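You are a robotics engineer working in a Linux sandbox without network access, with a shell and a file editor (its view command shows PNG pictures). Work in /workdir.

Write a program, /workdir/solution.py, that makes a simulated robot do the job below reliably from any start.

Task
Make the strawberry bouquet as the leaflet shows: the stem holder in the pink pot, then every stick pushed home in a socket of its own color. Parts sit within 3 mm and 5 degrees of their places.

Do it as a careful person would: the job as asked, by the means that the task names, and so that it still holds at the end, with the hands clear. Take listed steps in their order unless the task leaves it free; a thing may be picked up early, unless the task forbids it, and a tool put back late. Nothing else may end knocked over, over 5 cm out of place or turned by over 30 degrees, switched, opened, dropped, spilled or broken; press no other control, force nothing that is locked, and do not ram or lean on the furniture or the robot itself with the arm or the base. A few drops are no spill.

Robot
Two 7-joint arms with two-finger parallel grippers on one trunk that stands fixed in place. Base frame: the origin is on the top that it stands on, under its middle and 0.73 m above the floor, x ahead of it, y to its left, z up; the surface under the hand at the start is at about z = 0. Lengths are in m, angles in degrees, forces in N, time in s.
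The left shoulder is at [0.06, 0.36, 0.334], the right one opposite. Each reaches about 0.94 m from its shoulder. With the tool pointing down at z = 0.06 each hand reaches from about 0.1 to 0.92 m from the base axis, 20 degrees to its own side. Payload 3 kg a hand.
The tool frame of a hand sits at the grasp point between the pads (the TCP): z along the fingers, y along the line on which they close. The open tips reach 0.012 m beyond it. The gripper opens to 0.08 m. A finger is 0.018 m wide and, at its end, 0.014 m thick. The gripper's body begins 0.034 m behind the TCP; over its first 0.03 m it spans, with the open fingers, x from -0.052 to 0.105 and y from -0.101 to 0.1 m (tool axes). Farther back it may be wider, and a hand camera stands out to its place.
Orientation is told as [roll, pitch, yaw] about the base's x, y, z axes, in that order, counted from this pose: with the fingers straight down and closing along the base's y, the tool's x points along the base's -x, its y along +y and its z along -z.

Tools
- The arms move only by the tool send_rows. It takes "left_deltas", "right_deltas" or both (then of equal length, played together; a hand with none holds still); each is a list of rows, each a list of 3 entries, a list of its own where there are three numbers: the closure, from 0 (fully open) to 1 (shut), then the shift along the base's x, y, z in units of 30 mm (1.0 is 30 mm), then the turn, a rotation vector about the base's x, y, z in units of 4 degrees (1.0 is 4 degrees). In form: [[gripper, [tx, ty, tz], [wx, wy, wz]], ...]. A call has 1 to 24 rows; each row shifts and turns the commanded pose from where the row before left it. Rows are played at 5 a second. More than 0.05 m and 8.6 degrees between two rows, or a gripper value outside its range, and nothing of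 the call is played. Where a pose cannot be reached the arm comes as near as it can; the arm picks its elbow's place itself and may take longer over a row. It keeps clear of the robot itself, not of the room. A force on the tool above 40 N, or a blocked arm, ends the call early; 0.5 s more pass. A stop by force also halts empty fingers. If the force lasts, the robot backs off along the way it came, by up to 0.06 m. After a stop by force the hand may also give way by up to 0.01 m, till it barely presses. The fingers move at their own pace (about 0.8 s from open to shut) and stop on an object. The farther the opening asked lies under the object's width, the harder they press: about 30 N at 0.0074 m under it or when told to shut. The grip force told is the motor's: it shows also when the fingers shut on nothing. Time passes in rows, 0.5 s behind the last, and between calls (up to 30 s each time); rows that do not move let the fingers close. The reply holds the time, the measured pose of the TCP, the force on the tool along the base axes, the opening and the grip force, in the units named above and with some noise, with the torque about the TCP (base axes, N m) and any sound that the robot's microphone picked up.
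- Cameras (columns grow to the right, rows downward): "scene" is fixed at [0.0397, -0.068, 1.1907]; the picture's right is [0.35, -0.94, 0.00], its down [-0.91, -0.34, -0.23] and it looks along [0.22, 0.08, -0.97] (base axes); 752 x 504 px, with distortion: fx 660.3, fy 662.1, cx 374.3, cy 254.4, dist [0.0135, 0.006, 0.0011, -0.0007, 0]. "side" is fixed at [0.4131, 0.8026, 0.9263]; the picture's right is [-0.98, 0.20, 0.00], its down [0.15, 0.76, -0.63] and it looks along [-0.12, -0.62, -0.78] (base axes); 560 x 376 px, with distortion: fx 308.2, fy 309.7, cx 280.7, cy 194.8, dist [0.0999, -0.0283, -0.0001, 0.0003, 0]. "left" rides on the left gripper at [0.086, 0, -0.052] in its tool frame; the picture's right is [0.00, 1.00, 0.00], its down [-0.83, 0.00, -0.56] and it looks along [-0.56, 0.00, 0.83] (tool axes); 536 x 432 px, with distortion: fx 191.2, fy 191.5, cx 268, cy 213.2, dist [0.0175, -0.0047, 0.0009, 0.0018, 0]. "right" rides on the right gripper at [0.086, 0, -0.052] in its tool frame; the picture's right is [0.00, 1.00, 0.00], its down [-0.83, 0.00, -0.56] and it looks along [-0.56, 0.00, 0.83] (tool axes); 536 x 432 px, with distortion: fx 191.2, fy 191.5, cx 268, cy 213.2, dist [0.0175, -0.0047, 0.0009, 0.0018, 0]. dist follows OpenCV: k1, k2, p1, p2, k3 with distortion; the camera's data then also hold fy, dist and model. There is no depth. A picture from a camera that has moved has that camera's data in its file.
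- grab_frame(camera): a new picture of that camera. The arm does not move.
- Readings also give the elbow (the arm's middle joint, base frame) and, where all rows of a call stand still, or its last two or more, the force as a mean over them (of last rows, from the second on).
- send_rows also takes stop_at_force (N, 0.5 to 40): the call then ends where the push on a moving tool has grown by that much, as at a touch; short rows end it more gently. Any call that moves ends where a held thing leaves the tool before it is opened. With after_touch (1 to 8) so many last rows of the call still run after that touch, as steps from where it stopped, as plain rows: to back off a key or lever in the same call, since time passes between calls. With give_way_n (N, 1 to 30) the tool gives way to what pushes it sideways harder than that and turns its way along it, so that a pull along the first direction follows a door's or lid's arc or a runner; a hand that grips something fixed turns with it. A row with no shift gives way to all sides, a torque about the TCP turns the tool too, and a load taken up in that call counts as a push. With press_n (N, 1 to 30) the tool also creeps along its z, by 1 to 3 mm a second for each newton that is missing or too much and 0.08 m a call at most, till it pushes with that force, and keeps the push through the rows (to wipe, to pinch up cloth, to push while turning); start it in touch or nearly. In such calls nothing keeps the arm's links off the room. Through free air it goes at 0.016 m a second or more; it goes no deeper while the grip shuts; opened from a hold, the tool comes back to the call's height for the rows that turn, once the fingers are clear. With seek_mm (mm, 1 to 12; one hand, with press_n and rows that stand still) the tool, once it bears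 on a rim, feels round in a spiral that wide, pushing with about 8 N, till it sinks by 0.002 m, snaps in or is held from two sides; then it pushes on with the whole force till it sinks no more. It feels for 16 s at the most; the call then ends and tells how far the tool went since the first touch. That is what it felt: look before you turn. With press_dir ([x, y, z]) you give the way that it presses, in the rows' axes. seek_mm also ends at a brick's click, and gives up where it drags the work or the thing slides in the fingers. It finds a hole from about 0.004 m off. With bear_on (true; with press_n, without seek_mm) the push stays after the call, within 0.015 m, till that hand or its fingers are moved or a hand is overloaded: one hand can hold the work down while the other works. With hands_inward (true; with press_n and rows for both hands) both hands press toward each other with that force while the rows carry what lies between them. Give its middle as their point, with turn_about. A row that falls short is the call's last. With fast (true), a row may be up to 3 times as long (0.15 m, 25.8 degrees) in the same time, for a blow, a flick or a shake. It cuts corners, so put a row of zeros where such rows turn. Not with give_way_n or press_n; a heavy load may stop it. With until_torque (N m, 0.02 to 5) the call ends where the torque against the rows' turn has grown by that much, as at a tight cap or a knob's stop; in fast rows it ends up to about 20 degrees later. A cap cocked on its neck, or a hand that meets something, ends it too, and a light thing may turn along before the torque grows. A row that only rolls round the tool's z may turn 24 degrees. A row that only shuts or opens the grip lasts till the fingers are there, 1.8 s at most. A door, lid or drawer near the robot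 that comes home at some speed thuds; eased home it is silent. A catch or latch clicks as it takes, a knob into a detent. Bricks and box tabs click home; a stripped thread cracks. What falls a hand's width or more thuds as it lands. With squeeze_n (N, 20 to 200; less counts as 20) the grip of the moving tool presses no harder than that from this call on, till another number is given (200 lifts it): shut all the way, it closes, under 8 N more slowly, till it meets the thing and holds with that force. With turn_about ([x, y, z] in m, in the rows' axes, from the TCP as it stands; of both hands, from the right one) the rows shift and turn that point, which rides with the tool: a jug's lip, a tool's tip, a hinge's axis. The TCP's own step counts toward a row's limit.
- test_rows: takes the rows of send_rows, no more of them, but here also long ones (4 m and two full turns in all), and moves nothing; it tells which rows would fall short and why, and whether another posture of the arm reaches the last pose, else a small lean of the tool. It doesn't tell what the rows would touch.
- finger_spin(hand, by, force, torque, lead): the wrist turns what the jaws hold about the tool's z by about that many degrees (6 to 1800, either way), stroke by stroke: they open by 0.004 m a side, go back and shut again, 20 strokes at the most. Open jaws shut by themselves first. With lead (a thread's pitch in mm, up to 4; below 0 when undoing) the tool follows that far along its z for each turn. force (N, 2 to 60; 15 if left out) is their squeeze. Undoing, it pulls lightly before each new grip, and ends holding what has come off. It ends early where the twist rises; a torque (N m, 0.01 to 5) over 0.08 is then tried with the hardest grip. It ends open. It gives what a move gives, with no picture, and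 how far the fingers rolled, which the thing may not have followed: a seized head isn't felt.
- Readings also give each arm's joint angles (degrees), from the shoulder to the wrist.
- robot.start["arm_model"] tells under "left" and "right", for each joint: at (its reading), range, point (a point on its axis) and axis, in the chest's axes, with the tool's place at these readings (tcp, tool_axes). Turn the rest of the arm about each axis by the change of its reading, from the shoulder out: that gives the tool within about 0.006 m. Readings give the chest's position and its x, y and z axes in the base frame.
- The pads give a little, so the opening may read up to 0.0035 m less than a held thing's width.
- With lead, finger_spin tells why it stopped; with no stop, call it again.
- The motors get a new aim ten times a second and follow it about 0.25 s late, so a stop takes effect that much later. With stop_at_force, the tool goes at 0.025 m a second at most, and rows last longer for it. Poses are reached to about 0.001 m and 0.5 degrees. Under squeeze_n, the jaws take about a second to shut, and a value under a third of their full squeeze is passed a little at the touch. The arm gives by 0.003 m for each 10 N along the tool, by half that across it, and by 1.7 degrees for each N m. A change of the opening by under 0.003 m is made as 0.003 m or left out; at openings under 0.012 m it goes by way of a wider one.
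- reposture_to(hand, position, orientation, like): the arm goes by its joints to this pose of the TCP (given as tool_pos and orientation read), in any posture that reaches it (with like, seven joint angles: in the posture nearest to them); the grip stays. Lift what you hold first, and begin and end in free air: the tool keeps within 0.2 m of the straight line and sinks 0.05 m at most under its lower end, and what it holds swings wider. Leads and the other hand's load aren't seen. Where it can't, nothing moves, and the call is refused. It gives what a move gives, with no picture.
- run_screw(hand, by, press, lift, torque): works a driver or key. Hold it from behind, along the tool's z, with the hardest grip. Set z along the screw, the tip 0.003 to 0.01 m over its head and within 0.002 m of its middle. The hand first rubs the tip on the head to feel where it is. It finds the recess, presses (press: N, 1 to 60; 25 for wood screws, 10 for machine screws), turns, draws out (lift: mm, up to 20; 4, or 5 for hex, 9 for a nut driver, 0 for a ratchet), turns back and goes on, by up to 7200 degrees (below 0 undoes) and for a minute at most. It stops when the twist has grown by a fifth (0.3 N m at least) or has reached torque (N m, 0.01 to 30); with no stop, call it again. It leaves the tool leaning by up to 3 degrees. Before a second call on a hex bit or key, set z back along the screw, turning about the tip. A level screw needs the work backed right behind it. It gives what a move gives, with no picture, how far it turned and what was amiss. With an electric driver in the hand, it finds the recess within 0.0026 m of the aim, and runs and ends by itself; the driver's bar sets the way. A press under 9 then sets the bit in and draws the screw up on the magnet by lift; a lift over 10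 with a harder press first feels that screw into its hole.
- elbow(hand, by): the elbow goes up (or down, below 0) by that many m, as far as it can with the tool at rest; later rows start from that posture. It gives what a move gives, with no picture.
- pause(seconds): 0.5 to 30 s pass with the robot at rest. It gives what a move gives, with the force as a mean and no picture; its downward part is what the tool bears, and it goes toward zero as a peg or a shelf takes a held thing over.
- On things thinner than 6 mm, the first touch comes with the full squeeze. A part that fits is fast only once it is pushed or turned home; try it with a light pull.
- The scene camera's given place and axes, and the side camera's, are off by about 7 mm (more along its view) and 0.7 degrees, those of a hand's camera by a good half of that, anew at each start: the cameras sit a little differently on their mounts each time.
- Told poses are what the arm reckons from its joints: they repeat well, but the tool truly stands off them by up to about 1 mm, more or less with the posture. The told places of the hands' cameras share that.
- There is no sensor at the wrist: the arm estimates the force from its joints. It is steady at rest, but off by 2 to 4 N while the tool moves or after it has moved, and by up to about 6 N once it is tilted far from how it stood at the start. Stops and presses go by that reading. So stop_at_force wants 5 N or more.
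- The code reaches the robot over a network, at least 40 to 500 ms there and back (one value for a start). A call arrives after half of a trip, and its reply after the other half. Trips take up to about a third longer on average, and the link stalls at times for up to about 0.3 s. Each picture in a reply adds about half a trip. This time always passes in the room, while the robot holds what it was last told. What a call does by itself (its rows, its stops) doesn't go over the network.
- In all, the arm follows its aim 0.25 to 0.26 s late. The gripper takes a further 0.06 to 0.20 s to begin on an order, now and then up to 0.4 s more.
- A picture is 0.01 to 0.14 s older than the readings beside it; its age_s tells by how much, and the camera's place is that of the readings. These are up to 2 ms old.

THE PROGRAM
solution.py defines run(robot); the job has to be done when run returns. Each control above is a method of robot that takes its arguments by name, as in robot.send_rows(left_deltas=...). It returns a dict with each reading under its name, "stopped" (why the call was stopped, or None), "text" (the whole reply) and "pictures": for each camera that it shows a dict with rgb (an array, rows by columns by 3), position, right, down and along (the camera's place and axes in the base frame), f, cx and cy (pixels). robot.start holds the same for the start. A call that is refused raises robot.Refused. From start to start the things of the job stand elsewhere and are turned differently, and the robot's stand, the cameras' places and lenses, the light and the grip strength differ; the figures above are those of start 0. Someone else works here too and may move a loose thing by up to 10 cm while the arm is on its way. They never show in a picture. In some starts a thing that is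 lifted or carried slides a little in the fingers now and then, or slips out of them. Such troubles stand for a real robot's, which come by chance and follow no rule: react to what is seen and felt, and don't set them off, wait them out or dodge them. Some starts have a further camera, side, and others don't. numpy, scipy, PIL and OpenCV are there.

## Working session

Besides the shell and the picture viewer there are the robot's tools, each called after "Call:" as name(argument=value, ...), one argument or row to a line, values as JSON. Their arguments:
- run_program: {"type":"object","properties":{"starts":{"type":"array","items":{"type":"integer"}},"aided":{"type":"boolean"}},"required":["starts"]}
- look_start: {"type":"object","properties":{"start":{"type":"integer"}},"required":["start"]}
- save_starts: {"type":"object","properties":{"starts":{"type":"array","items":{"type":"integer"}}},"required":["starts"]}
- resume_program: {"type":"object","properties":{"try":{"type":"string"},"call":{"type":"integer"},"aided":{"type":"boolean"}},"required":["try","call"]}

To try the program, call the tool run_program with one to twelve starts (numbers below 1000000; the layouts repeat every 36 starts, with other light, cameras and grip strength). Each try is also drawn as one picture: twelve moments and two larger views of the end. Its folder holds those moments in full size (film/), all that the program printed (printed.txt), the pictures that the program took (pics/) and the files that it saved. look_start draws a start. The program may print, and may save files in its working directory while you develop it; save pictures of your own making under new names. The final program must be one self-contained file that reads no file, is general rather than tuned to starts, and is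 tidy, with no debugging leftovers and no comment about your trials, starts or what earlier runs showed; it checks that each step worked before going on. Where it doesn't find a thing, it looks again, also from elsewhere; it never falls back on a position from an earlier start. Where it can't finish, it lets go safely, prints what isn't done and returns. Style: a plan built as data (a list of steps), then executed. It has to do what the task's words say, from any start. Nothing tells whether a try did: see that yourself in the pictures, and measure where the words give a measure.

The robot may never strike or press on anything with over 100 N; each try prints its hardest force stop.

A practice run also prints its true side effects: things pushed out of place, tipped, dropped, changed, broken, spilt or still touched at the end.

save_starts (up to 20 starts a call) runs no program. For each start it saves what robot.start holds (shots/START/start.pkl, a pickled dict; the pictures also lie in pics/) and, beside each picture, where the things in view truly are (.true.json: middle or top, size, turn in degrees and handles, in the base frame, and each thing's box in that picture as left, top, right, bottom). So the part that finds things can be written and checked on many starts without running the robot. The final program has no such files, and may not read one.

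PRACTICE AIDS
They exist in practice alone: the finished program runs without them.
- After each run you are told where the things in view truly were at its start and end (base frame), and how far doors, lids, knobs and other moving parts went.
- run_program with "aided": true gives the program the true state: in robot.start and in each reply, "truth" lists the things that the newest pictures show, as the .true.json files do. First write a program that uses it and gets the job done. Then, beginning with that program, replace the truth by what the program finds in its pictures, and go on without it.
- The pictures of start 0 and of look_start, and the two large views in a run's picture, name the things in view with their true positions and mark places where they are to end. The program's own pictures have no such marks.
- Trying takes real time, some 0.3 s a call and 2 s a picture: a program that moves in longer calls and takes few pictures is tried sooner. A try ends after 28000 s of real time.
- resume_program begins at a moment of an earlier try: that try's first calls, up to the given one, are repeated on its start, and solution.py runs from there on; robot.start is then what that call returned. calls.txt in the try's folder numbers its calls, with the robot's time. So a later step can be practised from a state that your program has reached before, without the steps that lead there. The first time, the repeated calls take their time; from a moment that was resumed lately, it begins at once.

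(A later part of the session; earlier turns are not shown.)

View /workdir/v/a.png

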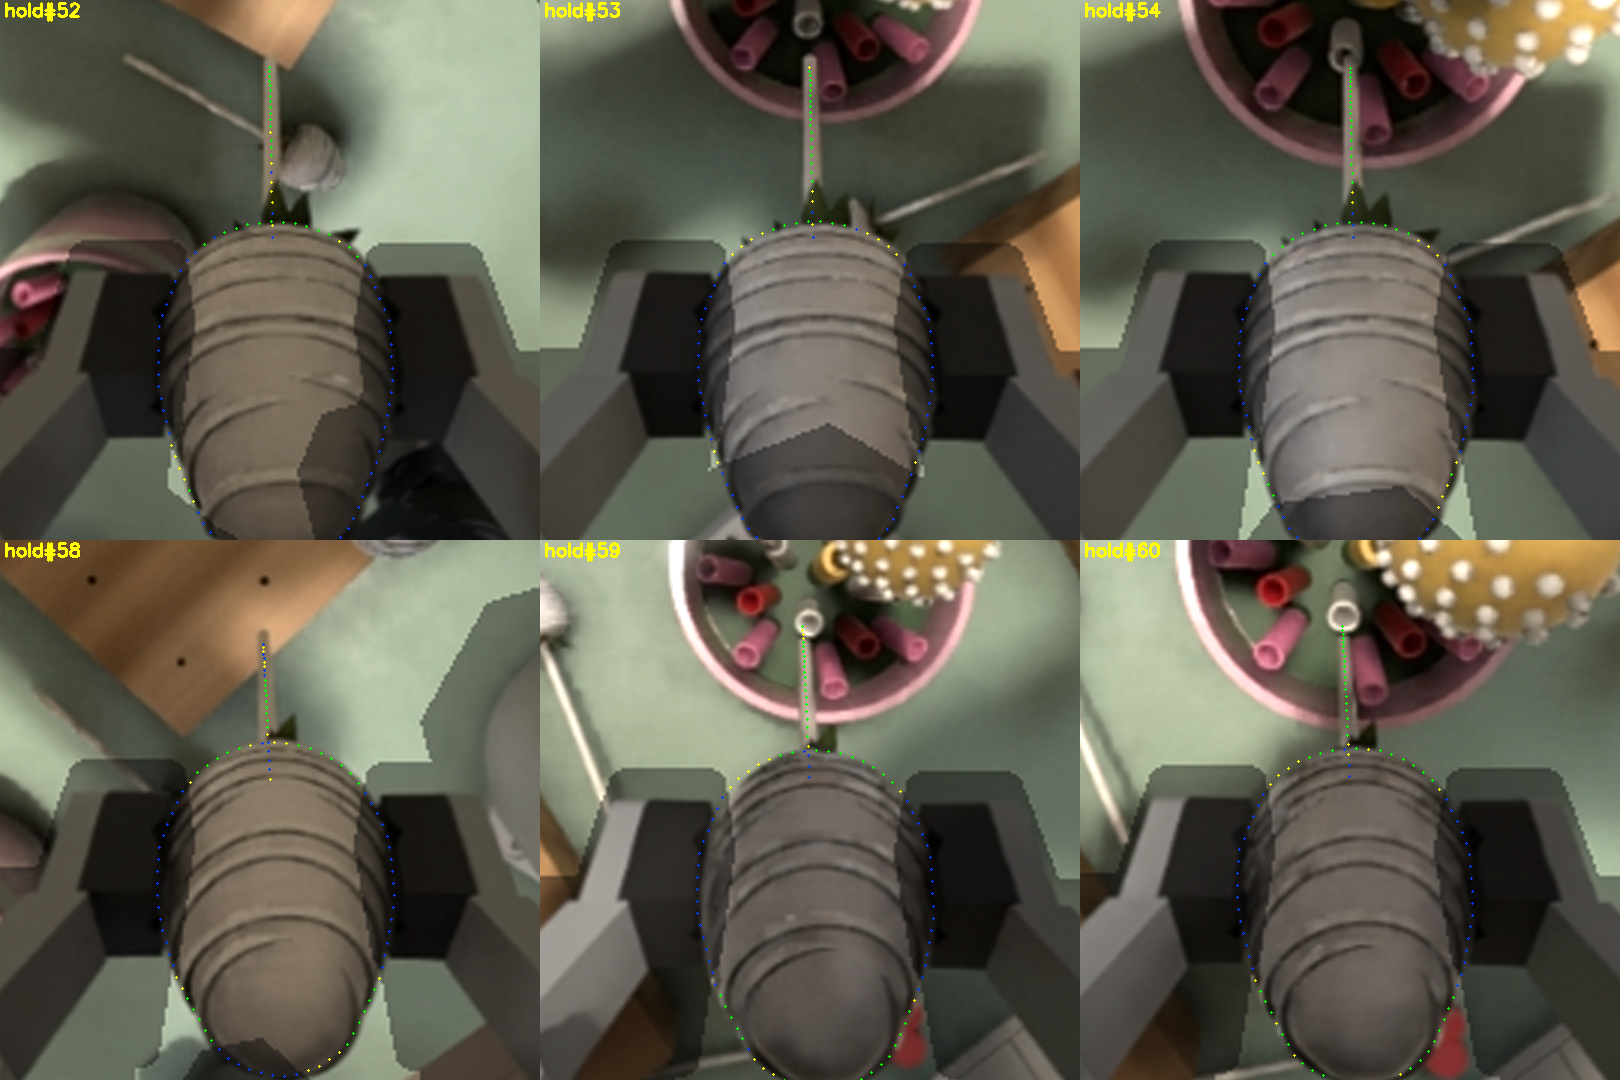

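```bash
cd /workdir && wc -l src/* dev/*
```

```text
   142 src/a_geom.py
   160 src/b_arm.py
   174 src/c_things.py
   307 src/d_view.py
   263 src/e_find.py
   230 src/f_motion.py
   134 src/g_work.py
   440 src/h_plan.py
   364 src/i_job.py
     1 dev/all_find.sh
    38 dev/col.py
    18 dev/col2.py
    46 dev/env.py
    27 dev/ex4.py
    36 dev/fake.py
    16 dev/fake0.py
    20 dev/heads.py
    90 dev/hook.py
     2 dev/par.sh
    19 dev/rec.py
    79 dev/shapecal.py
     5 dev/show.py
    37 dev/survey0.py
     9 dev/survey1.py
    14 dev/t_arm.py
    24 dev/t_find.py
    18 dev/t_pick.py
    18 dev/t_plant.py
    17 dev/t_plant2.py
    51 dev/t_seq.py
    15 dev/t_walls.py
    18 dev/why.py
  2832 total
```

```bash
cd /workdir && cat src/a_geom.py src/b_arm.py src/c_things.py
```

```text
"""Builds the strawberry bouquet: the stem holder into the pot, then every stick into its socket.

The hand cameras survey the table and a model of it is kept up to date.  For each stick a short
list of steps (pick, hand over, insert) is planned against that model and then carried out; every
step is checked by sight or by feel, and a step that fails leads to a new look and a new plan.
"""
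import copy
import itertools
from dataclasses import dataclass, field, replace
from functools import cache, cached_property

import cv2
import numpy as np
from scipy import ndimage, optimize
from scipy.spatial import cKDTree
from scipy.spatial.transform import Rotation

MM = 0.001
DEG = np.pi / 180
EX, EY, EZ = np.eye(3)
HANDS = ("left", "right")
OTHER = {"left": "right", "right": "left"}


class Setback(Exception):
    """A step did not work out; the table has to be looked at again."""


# ---------------------------------------------------------------------------- geometry
# Poses are 4 x 4 matrices; most helpers take whole stacks of them.

def norm(v):
    return np.linalg.norm(v, axis=-1)


def unit(v):
    v = np.asarray(v, float)
    return v / np.maximum(norm(v), 1e-12)[..., None]


def across(v, axis):
    """The part of v at right angles to a unit axis."""
    return v - axis * np.sum(v * axis, axis=-1, keepdims=True)


def angle_between(a, b):
    return np.arccos(np.clip(np.sum(unit(a) * unit(b), axis=-1), -1, 1))


def heading(azimuth, elevation=0.0):
    flat = np.cos(elevation)
    return np.stack(np.broadcast_arrays(flat * np.cos(azimuth), flat * np.sin(azimuth), np.sin(elevation)), -1)


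def spin(axis, angle):
    """Rotation matrices about coordinate axis 0, 1 or 2."""
    i, j = (axis + 1) % 3, (axis + 2) % 3
    out = np.zeros(np.shape(angle) + (3, 3))
    out[..., axis, axis] = 1
    out[..., i, i] = out[..., j, j] = np.cos(angle)
    out[..., j, i] = np.sin(angle)
    out[..., i, j] = -out[..., j, i]
    return out


def pose(position=(0, 0, 0), axes=np.eye(3)):
    position, axes = np.asarray(position, float), np.asarray(axes, float)
    out = np.zeros(np.broadcast_shapes(position.shape[:-1], axes.shape[:-2]) + (4, 4))
    out[..., :3, :3], out[..., :3, 3], out[..., 3, 3] = axes, position, 1
    return out


def axes_from(z, x_hint=(0.6, 0.48, 0.64)):
    z = unit(z)
    x = unit(across(np.asarray(x_hint, float), z))
    return np.stack(np.broadcast_arrays(x, np.cross(z, x), z), -1)


def invert(frames):
    back = np.swapaxes(frames[..., :3, :3], -1, -2)
    return pose(-np.einsum("...ij,...j->...i", back, frames[..., :3, 3]), back)


def place(frames, points):
    """Points (N, 3) given in the frames, in the frames' parent: (..., N, 3)."""
    return points @ np.swapaxes(frames[..., :3, :3], -1, -2) + frames[..., None, :3, 3]


def shifted(frames, shift):
    return pose(frames[..., :3, 3] + shift, frames[..., :3, :3])


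def twisted(frame, twist):
    """The frame moved by (shift, rotation vector), both in its own axes."""
    return frame @ pose(twist[:3], Rotation.from_rotvec(twist[3:]).as_matrix())


def offset(start, end):
    """Shift and rotation vector, in base axes, that lead from one pose to another."""
    return end[:3, 3] - start[:3, 3], Rotation.from_matrix(end[:3, :3] @ start[:3, :3].T).as_rotvec()


def between(start, end, share):
    shift, turn = offset(start, end)
    return pose(start[:3, 3] + shift * share, Rotation.from_rotvec(turn * share).as_matrix() @ start[:3, :3])


def grid(*ranges):
    """All combinations of the values, one row each."""
    return np.stack(np.meshgrid(*ranges, indexing="ij"), -1).reshape(-1, len(ranges)).astype(float)


def span(low, high, step):
    return np.linspace(low, high, max(2, int(np.ceil(abs(high - low) / step)) + 1))


def balls(centres, radius):
    """Rows of (x, y, z, radius)."""
    centres = np.reshape(centres, (-1, 3))
    return np.column_stack([centres, np.broadcast_to(radius, len(centres))])


def place_balls(frames, local):
    centres = place(frames, local[:, :3])
    return np.concatenate([centres, np.broadcast_to(local[:, 3:], centres.shape[:-1] + (1,))], -1)


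def ball_gap(these, those):
    """Least distance from each set of balls (M, K, 4) to the balls (N, 4) or (M, N, 4)."""
    a, b = these[..., :3], those[..., :3]
    squared = (a * a).sum(-1)[..., None] + (b * b).sum(-1)[..., None, :] - 2 * a @ np.swapaxes(b, -1, -2)
    gaps = np.sqrt(np.maximum(squared, 0)) - these[..., 3:] - those[..., None, :, 3]
    return gaps.min((-1, -2), initial=1.0)


def box_gap(x, y, z, box):
    """Signed distance from points to the box (x0, x1, y0, y1, z0, z1)."""
    d = [np.abs(v - (lo + hi) / 2) - (hi - lo) / 2 for v, lo, hi in zip((x, y, z), box[::2], box[1::2])]
    outside = np.sqrt(sum(np.maximum(v, 0) ** 2 for v in d))
    return outside + np.minimum(np.maximum(np.maximum(d[0], d[1]), d[2]), 0)


# ---------------------------------------------------------------------------- the arms

TOOL_DOWN = np.diag([-1.0, 1.0, -1.0])
FULL_OPENING = 80 * MM
JOINT_OFFSETS = np.array([[0, 0, 0], [0, 0, 0], [0, 0, 0], [82.5, 0, 316], [-82.5, 0, 384],
                          [0, 0, 0], [-88, 0, 107], [0, 0, 100]]) * MM
# Balls (link, x, y, z, radius) that wrap the links of the right arm; the left is its mirror image.
LINK_BALLS = np.array([
    [0, 0, 0, -165, 62], [0, 0, -10, -110, 64], [0, 0, -35, -55, 64], [0, 0, -68, 0, 64],
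    [1, 0, 20, 0, 64], [1, 0, 68, 0, 64], [1, 0, 35, 55, 64], [1, 0, 10, 110, 62], [1, 0, 0, 165, 60],
    [2, 0, 0, 220, 60], [2, 30, 15, 270, 62], [2, 82, 55, 316, 60],
    [3, 0, -55, 0, 60], [3, 0, 0, 0, 58], [3, -45, -20, 45, 62], [3, -82, 0, 95, 60],
    [4, 0, 0, -235, 58], [4, 0, 25, -185, 52], [4, 0, 60, -140, 42], [4, 0, 82, -95, 40],
    [4, 0, 88, -50, 44], [4, 0, 78, 0, 52], [4, 0, 30, 0, 56],
    [5, 0, -5, 0, 54], [5, -45, 0, -15, 54], [5, -88, 0, -35, 50], [5, -88, 0, 0, 50], [5, -88, 0, 35, 48]])
LINK_OF_BALL = LINK_BALLS[:, 0]
# Boxes of the gripper in the tool frame, mirrored in y: body, collar, block, camera, stalk, wrist.
BODY_BOXES = np.array([
    [-21, 21, -103, 103, -125, -34], [-30, 30, -40, 40, -115, -70], [-53, -20, -19, 19, -87, -45],
    [74, 112, -15, 15, -86, -51], [20, 80, -6, 6, -103, -70], [-45, 45, -45, 45, -165, -111],
    [-26, 26, -95, 95, -163, -118]]) * MM
# Boxes of a finger, with y counted from its pad.
FINGER_BOXES = np.array([[-9, 9, 0, 14, -6, 12], [-10, 10, 1, 20, -18, -6], [-11, 11, 4, 27, -36, -18]]) * MM
BODY_CORNERS, FINGER_CORNERS = (np.vstack([grid(box[:2], box[2:4], box[4:]) for box in boxes])
                                for boxes in (BODY_BOXES, FINGER_BOXES))
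BODY_BALLS = np.vstack([
    balls(grid([0], span(-84, 84, 28), [-54, -80, -106]), 25), balls([[-35, 0, -58], [-35, 0, -76]], 25),
    balls([94, 0, -68], 23), balls([[35, 0, -95], [50, 0, -88], [65, 0, -81]], 10),
    balls([0, 0, -138], 52), balls([[0, -68, -140], [0, 68, -140]], 30)]) * MM
FINGER_BALLS = np.array([[0, 7, 4, 11], [0, 10, -8, 11], [0, 16, -20, 12], [0, 17, -30, 12]]) * MM
# The camera's frame (right, down, along) in the tool frame, as built.
CAMERA_MOUNT = pose([0.086, 0, -0.052], np.array([[0, 1, 0], [-0.828, 0, -0.5607], [-0.5607, 0, 0.828]]).T)


def both_fingers(points, opening):
    """Points or balls of one finger, for both fingers at one or more openings."""
    one = points + np.multiply.outer(opening, np.eye(points.shape[1])[1] / 2)[..., None, :]
    return np.concatenate([one, one * (1 - 2 * np.eye(points.shape[1])[1])], -2)


def hand_balls(opening):
    return np.vstack([BODY_BALLS, both_fingers(FINGER_BALLS, opening)])


def hand_gaps(tools, opening, things, way_in=0.0, shut_to=None):
    """Least distance of the fingers and of the body from the balls, for each tool pose.

    way_in adds the room swept while coming in along the tool's z, shut_to that swept by closing.
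    """
    fingers, body = np.full((2, len(tools)), 0.04)
    outer, inner = (np.broadcast_to(gap, len(tools)).astype(np.float32) / 2
                    for gap in (opening, opening if shut_to is None else shut_to))
    chunk = max(1, 200000 // max(len(things), 1))
    for first in range(0, len(tools), chunk):
        local = place(invert(tools[first:first + chunk]), things[:, :3]).astype(np.float32)
        x, y, z = local[..., 0], np.abs(local[..., 1]), local[..., 2]
        reach = things[:, 3] + 0.04
        which, ball = np.nonzero((x > -0.053 - reach) & (x < 0.112 + reach) & (y < 0.103 + reach)
                                 & (z < 0.012 + reach) & (z > -0.165 - way_in - reach))
        x, y, z, which = x[which, ball], y[which, ball], z[which, ball], which + first
        for out, boxes, low, high in ((fingers, FINGER_BOXES, inner[which], outer[which]), (body, BODY_BOXES, 0, 0)):
            gaps = np.min([box_gap(x, y, z, (x0, x1, y0 + low, y1 + high, z0 - way_in, z1))
                           for x0, x1, y0, y1, z0, z1 in boxes.tolist()], 0)
            np.minimum.at(out, which, gaps - things[ball, 3])
    return fingers, body


class Arm:
    """Kinematics of one arm.  Postures are in radians, with the same sense on both sides."""

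    def __init__(self, name, start):
        model = start["arm_model"][name]
        self.name = name
        self.sense = np.array([-1, 1, -1, 1, -1, 1, -1]) if name == "left" else np.ones(7)
        self.shoulder = np.array(model["point"][0]) + start["chest position"]
        self.low, self.high = np.sort(np.array(model["range"]) * DEG * self.sense[:, None], 1).T
        self.foot = balls(self.shoulder * [1, 1, 0] + [[0, 0, 0.02], [0, 0, 0.09], [-0.07, 0, 0.04]],
                          [0.105, 0.08, 0.105])

    def frames(self, postures):
        """The seven link frames and the tool frame: (..., 8, 4, 4)."""
        frame, out = pose(self.shoulder), []
        for joint in range(7):
            frame = frame @ pose(JOINT_OFFSETS[joint], spin(1 if joint % 2 else 2, postures[..., joint]))
            out.append(frame)
        return np.stack(out + [frame @ pose(JOINT_OFFSETS[7])], -3)

    def tool(self, postures):
        return self.frames(postures)[..., 7, :, :]

    def link_balls(self, frames):
        links = frames[..., LINK_OF_BALL, :3, :]
        local = LINK_BALLS[:, 1:4] * MM * [1, self.sense[0], 1]
        centres = np.einsum("...kij,kj->...ki", links[..., :3], local) + links[..., 3]
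        return np.concatenate([centres, np.broadcast_to(LINK_BALLS[:, 4:] * MM, centres.shape[:-1] + (1,))], -1)

    def balls(self, posture, opening):
        frames = self.frames(posture)
        return np.vstack([self.foot, self.link_balls(frames), place_balls(frames[7], hand_balls(opening))])

    def slack(self, postures):
        """How far the postures stay from the joint limits."""
        return np.minimum(postures - self.low, self.high - postures).min(-1)

    def solve(self, tools, step=5 * DEG, slack=4 * DEG):
        """Postures for the tool poses, sampled over the last joint: (index of the pose, posture)."""
        tools = np.reshape(tools, (-1, 4, 4))
        last = np.arange(self.low[6] + slack, self.high[6] - slack, step)
        wrist = tools[:, None, :3, :3] @ spin(2, -last)
        back = np.einsum("nkji,nj->nki", wrist, self.shoulder - tools[:, :3, 3]) + JOINT_OFFSETS[6:].sum(0)
        (ux, _, uz), (fx, _, fz) = JOINT_OFFSETS[3:5]
        upper, fore = np.hypot(ux, uz), np.hypot(fx, fz)
        bend = ((back ** 2).sum(-1) - upper ** 2 - fore ** 2) / (2 * upper * fore)
        q4 = np.arccos(np.clip(bend, -1, 1)) + np.arctan2(ux, uz) - np.arctan2(fx, fz)
        side, ahead = uz * np.sin(q4) - ux * np.cos(q4) - fx, -(ux * np.sin(q4) + uz * np.cos(q4) + fz)
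        reach = np.hypot(back[..., 0], back[..., 2])
        index, k = np.nonzero((np.abs(bend) < 0.96) & (np.abs(ahead) < reach) & (q4 < self.high[3] - slack))
        back, wrist, q4, side, ahead, reach = (v[index, k] for v in (back, wrist, q4, side, ahead, reach))
        found = []
        for flip in (1, -1):
            q6 = flip * np.arccos(ahead / reach) - np.arctan2(back[:, 0], back[:, 2])
            q6 = (q6 + np.pi / 2) % (2 * np.pi) - np.pi / 2
            q5 = np.arctan2(-back[:, 1] * side, (np.cos(q6) * back[:, 0] + np.sin(q6) * back[:, 2]) * side)
            axes = wrist @ spin(1, -q6) @ spin(2, -q5) @ spin(1, -q4)
            for lean in (1, -1):
                found.append(np.stack([np.arctan2(lean * axes[:, 1, 2], lean * axes[:, 0, 2]),
                                       lean * np.arccos(np.clip(axes[:, 2, 2], -1, 1)),
                                       np.arctan2(lean * axes[:, 2, 1], -lean * axes[:, 2, 0]),
                                       q4, q5, q6, last[k]], 1))
        postures, index = np.concatenate(found), np.tile(index, 4)
        keep = (self.slack(postures) > slack) & (np.abs(postures[:, [0, 2]]).max(1) < 115 * DEG)
        return index[keep], postures[keep]

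    def follow(self, posture, *goals, step=0.012):
        """The postures that the controller takes on straight moves, or None where it would fall short."""
        aims, trail = [self.tool(posture)], [posture]
        for goal in goals:
            start = aims[-1]
            shift, turn = offset(start, goal)
            aims += [between(start, goal, share) for share in span(0, 1, step / max(norm(shift), 0.15 * norm(turn), 1e-6))[1:]]
        for aim in aims[1:]:
            q = trail[-1]
            for _ in range(2):
                frames = self.frames(q)
                axes = frames[np.arange(7), :3, [2, 1, 2, 1, 2, 1, 2]]
                jacobian = np.hstack([np.cross(axes, frames[7, :3, 3] - frames[:7, :3, 3]), axes]).T
                miss = np.concatenate(offset(frames[7], aim))
                q = q + jacobian.T @ np.linalg.solve(jacobian @ jacobian.T + 1e-6 * np.eye(6), miss)
            if self.slack(q) < 1.5 * DEG or np.abs(q - trail[-1]).max() > 14 * DEG or q[3] < 38 * DEG:
                return None
            trail.append(q)
        return np.array(trail)

    def strain(self, postures):
        """A cost that favours an upright elbow and joints well inside their ranges."""
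        room = np.minimum(postures - self.low, self.high - postures)
        near_limit = np.exp(-room / (np.array([15, 15, 15, 5, 15, 12, 15]) * DEG)).sum(-1)
        return (postures[..., [0, 2, 4]] ** 2 @ [0.15, 0.3, 0.15]) + 1.5 * near_limit


# ---------------------------------------------------------------------------- the things

@dataclass(eq=False)
class Solid:
    """A convex part of one colour, given by points that span it."""
    points: np.ndarray
    colour: str


@dataclass(eq=False)
class Thing:
    """Something with a pose.  leeway says how far a fit may shift it and turn it about its hinge."""
    frame: np.ndarray
    leeway: np.ndarray
    solids: tuple = ()
    filling: np.ndarray = None
    kind = shaft = None
    hinge = pose()

    @property
    def position(self):
        return self.frame[:3, 3]

    @property
    def axis(self):
        return self.frame[:3, 2]

    def balls(self):
        return place_balls(self.frame, self.filling)

    def at(self, frame):
        twin = copy.copy(self)
        twin.frame = frame
        return twin


def leeway(shift_mm, turn_deg):
    return np.concatenate([np.broadcast_to(shift_mm, 3) * MM, np.broadcast_to(turn_deg, 3) * DEG])


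def rings(profile, count=24):
    """Points of a body of revolution, from its (radius, height) pairs."""
    around = heading(np.arange(count) * 2 * np.pi / count)
    return np.vstack([around * radius + EZ * height for radius, height in profile])


def ring_of_balls(radius, height, size):
    return balls(rings([(radius, height)], max(1, int(2 * np.pi * radius / (0.8 * size)))), size)


SLIDING = leeway([8, 8, 0.01], [0.01, 0.01, 6])
SHAFT_RADIUS = 2 * MM
SOCKET_DEPTH = 27 * MM
HOLDER_SEAT = 50 * MM
HOLDER_RADIUS, HOLDER_TOP = 54 * MM, 8 * MM
POT_RIM = (66.7 * MM, 76 * MM)
RACK_HEIGHT = 30 * MM
RACK_HOLES = ((2, 4), (3, 3))
RACK_PITCH, RACK_FLOOR = 60 * MM, 6 * MM
LEAFLET_WIDTH, LEAFLET_FOOT, LEAFLET_TOP = 0.422, np.array([0, 0, 0.0046]), np.array([0.1417, 0, 0.25])

BERRY = rings(np.array([(3.6, 27.7), (8.7, 23.5), (13.2, 15.6), (16.3, 7.3), (17.5, 0.5), (16.6, -7.4), (14.8, -10),
                        (7, -13.7)]) * MM)
BERRY_FILLING = np.array([[0, 0, 2, 17], [0, 0, 11, 14.3], [0, 0, 20, 9], [0, 0, -13, 10], [8, 0, -3, 9], [-8, 0, -3, 9],
                          [0, 8, -3, 9], [0, -8, -3, 9]]) * MM
HEART = np.array([[side * x, y, z] for x, z in [(0, -16), (15.4, -0.3), (17.6, 5.5), (16.4, 10.3), (12.2, 13.7)]
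                  for side in (-1, 1) for y in (-5.7, 5.7)]) * MM
HEART_FILLING = balls(np.array([[x, 0, z] for x, z in [(-11.5, 7), (-6, 7.5), (0, 5), (6, 7.5), (11.5, 7), (-10, 2),
                                                       (10, 2), (-5, -3), (5, -3), (0, -9)]]) * MM, 7 * MM)


@dataclass(eq=False)
class Kind:
    """A kind of stick, with the ring of sockets that takes it."""
    name: str
    count: int
    length: float  # from the middle of the head to the tip
    colour: str
    socket_colour: str
    ring: float  # radius on which the sockets' mouths lie
    height: float
    lean: float
    first_azimuth: float
    tube: float  # outer radius of a socket
    flat: bool = False

    @property
    def thickness(self):
        return 12 * MM if self.flat else 34 * MM

    def mouths(self):
        """Frames of the sockets' mouths on the holder: z points out of the socket, y away from the middle."""
        azimuths = self.first_azimuth + np.arange(self.count) * 2 * np.pi / self.count
        return pose(heading(azimuths) * self.ring + EZ * self.height,
                    spin(2, azimuths - np.pi / 2) @ spin(0, -self.lean))


# In the order of the leaflet.
KINDS = (Kind("gold strawberry", 1, 114.2 * MM, "gold", "gold", 0, 55 * MM, 0, 0, 8.3 * MM),
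         Kind("white strawberry", 4, 114 * MM, "white", "white", 25.8 * MM, 32.5 * MM, 16.7 * DEG, 45 * DEG, 6.1 * MM),
         Kind("chocolate heart", 4, 142 * MM, "red", "red", 36.4 * MM, 31.2 * MM, 22 * DEG, 0, 5 * MM, flat=True),
         Kind("pink strawberry", 8, 85.7 * MM, "pink", "rose", 50.5 * MM, 30.1 * MM, 32.3 * DEG, 22.5 * DEG, 5.5 * MM))
SOCKETS = [(kind, mouth) for kind in KINDS for mouth in kind.mouths()]


class Stick(Thing):
    """Its frame sits in the head, with z from the tip to the head and y square to a heart's faces."""

    def __init__(self, kind, frame, racked=False, socket=None):
        self.kind, self.racked, self.socket = kind, racked, socket
        self.head = HEART_FILLING if kind.flat else BERRY_FILLING
        self.stem = balls(np.outer(span(-18 * MM, -kind.length, 5 * MM), EZ), SHAFT_RADIUS + 0.5 * MM)
        roll = 20 if kind.flat else 0.01
        super().__init__(frame, leeway(0.7, [2, 2, roll]) if self.standing else leeway(6, [8, 8, roll]),
                         (Solid(HEART if kind.flat else BERRY, kind.colour),), np.vstack([self.head, self.stem]))
        self.core = 0.7 * self.solids[0].points[np.linspace(0, len(self.solids[0].points) - 1, 20).astype(int)]
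        self.shaft = ((20 if kind.flat else 25) * MM, kind.length - (SOCKET_DEPTH if self.standing else 0))
        if self.standing:
            self.hinge = pose(-EZ * kind.length)

    @property
    def standing(self):
        return self.racked or self.socket is not None

    @property
    def tip(self):
        return self.position - self.axis * self.kind.length


def make_holder(frame):
    solids = [Solid(rings([(HOLDER_RADIUS, 0), (HOLDER_RADIUS, HOLDER_TOP)], 48), "leaf")]
    filling = [ring_of_balls(radius * MM, 3.5 * MM, 6 * MM) for radius in (50, 38, 24, 10)]
    for kind, mouth in SOCKETS:
        length = (kind.height - HOLDER_TOP) / np.cos(kind.lean)
        solids.append(Solid(place(mouth, rings([(kind.tube, 0), (kind.tube, -length)], 16)), kind.socket_colour))
        filling.append(place_balls(mouth, balls(np.outer(span(-3 * MM, -length, 6 * MM), EZ), kind.tube + 0.3 * MM)))
    return Thing(frame, SLIDING, tuple(solids), np.vstack(filling))


def make_pot(frame):
    radius, height = POT_RIM
    filling = [ring_of_balls(radius - 4 * MM, height - 4 * MM, 5 * MM)]
    filling += [ring_of_balls(radius * wide - 12 * MM, height * high, 12 * MM)
                for wide, high in ((0.96, 0.7), (0.91, 0.45), (0.86, 0.18))]
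    return Thing(frame, SLIDING, (Solid(rings([POT_RIM], 60), "pink"),), np.vstack(filling))


def make_block(frame, size):
    """A wooden rack or tray."""
    x, y = np.array(size) / 2
    edge, bulk = 4 * MM, 12 * MM
    outline = np.vstack([grid(span(edge - x, x - edge, edge * 1.5), [edge - y, y - edge], [RACK_HEIGHT - edge]),
                         grid([edge - x, x - edge], span(edge - y, y - edge, edge * 1.5), [RACK_HEIGHT - edge])])
    inside = grid(span(bulk - x, x - bulk, bulk * 1.2), span(bulk - y, y - bulk, bulk * 1.2), [RACK_HEIGHT - bulk])
    return Thing(frame, SLIDING, (Solid(grid([-x, x], [-y, y], [0, RACK_HEIGHT]), "wood"),),
                 np.vstack([balls(outline, edge + MM), balls(inside, bulk + MM)]))


def make_leaflet(frame):
    """Its frame sits in the middle of its foot, with x toward its back."""
    y, rise = LEAFLET_WIDTH / 2, LEAFLET_TOP - LEAFLET_FOOT
    behind = unit(np.cross(EY, rise))

    def sheet(shares, widths, size):
        share, width = grid(shares, widths).T
        return balls(LEAFLET_FOOT + np.outer(share, rise) + np.outer(width, EY) + behind * size * 0.8, size)

    filling = [sheet(span(0.06, 0.94, 0.07), span(0.02 - y, y - 0.02, 0.02), 0.02),
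               sheet([0, 1], span(-y, y, 0.01), 0.007), sheet(span(0, 1, 0.035), [-y, y], 0.007),
               balls(grid([LEAFLET_TOP[0]], span(0.03 - y, y - 0.03, 0.04), span(0.03, 0.18, 0.04)), 0.03)]
    corners = np.array([end + side * y * EY for end in (LEAFLET_FOOT, LEAFLET_TOP) for side in (-1, 1)])
    return Thing(frame, SLIDING, (Solid(corners, "white"),), np.vstack(filling))
```

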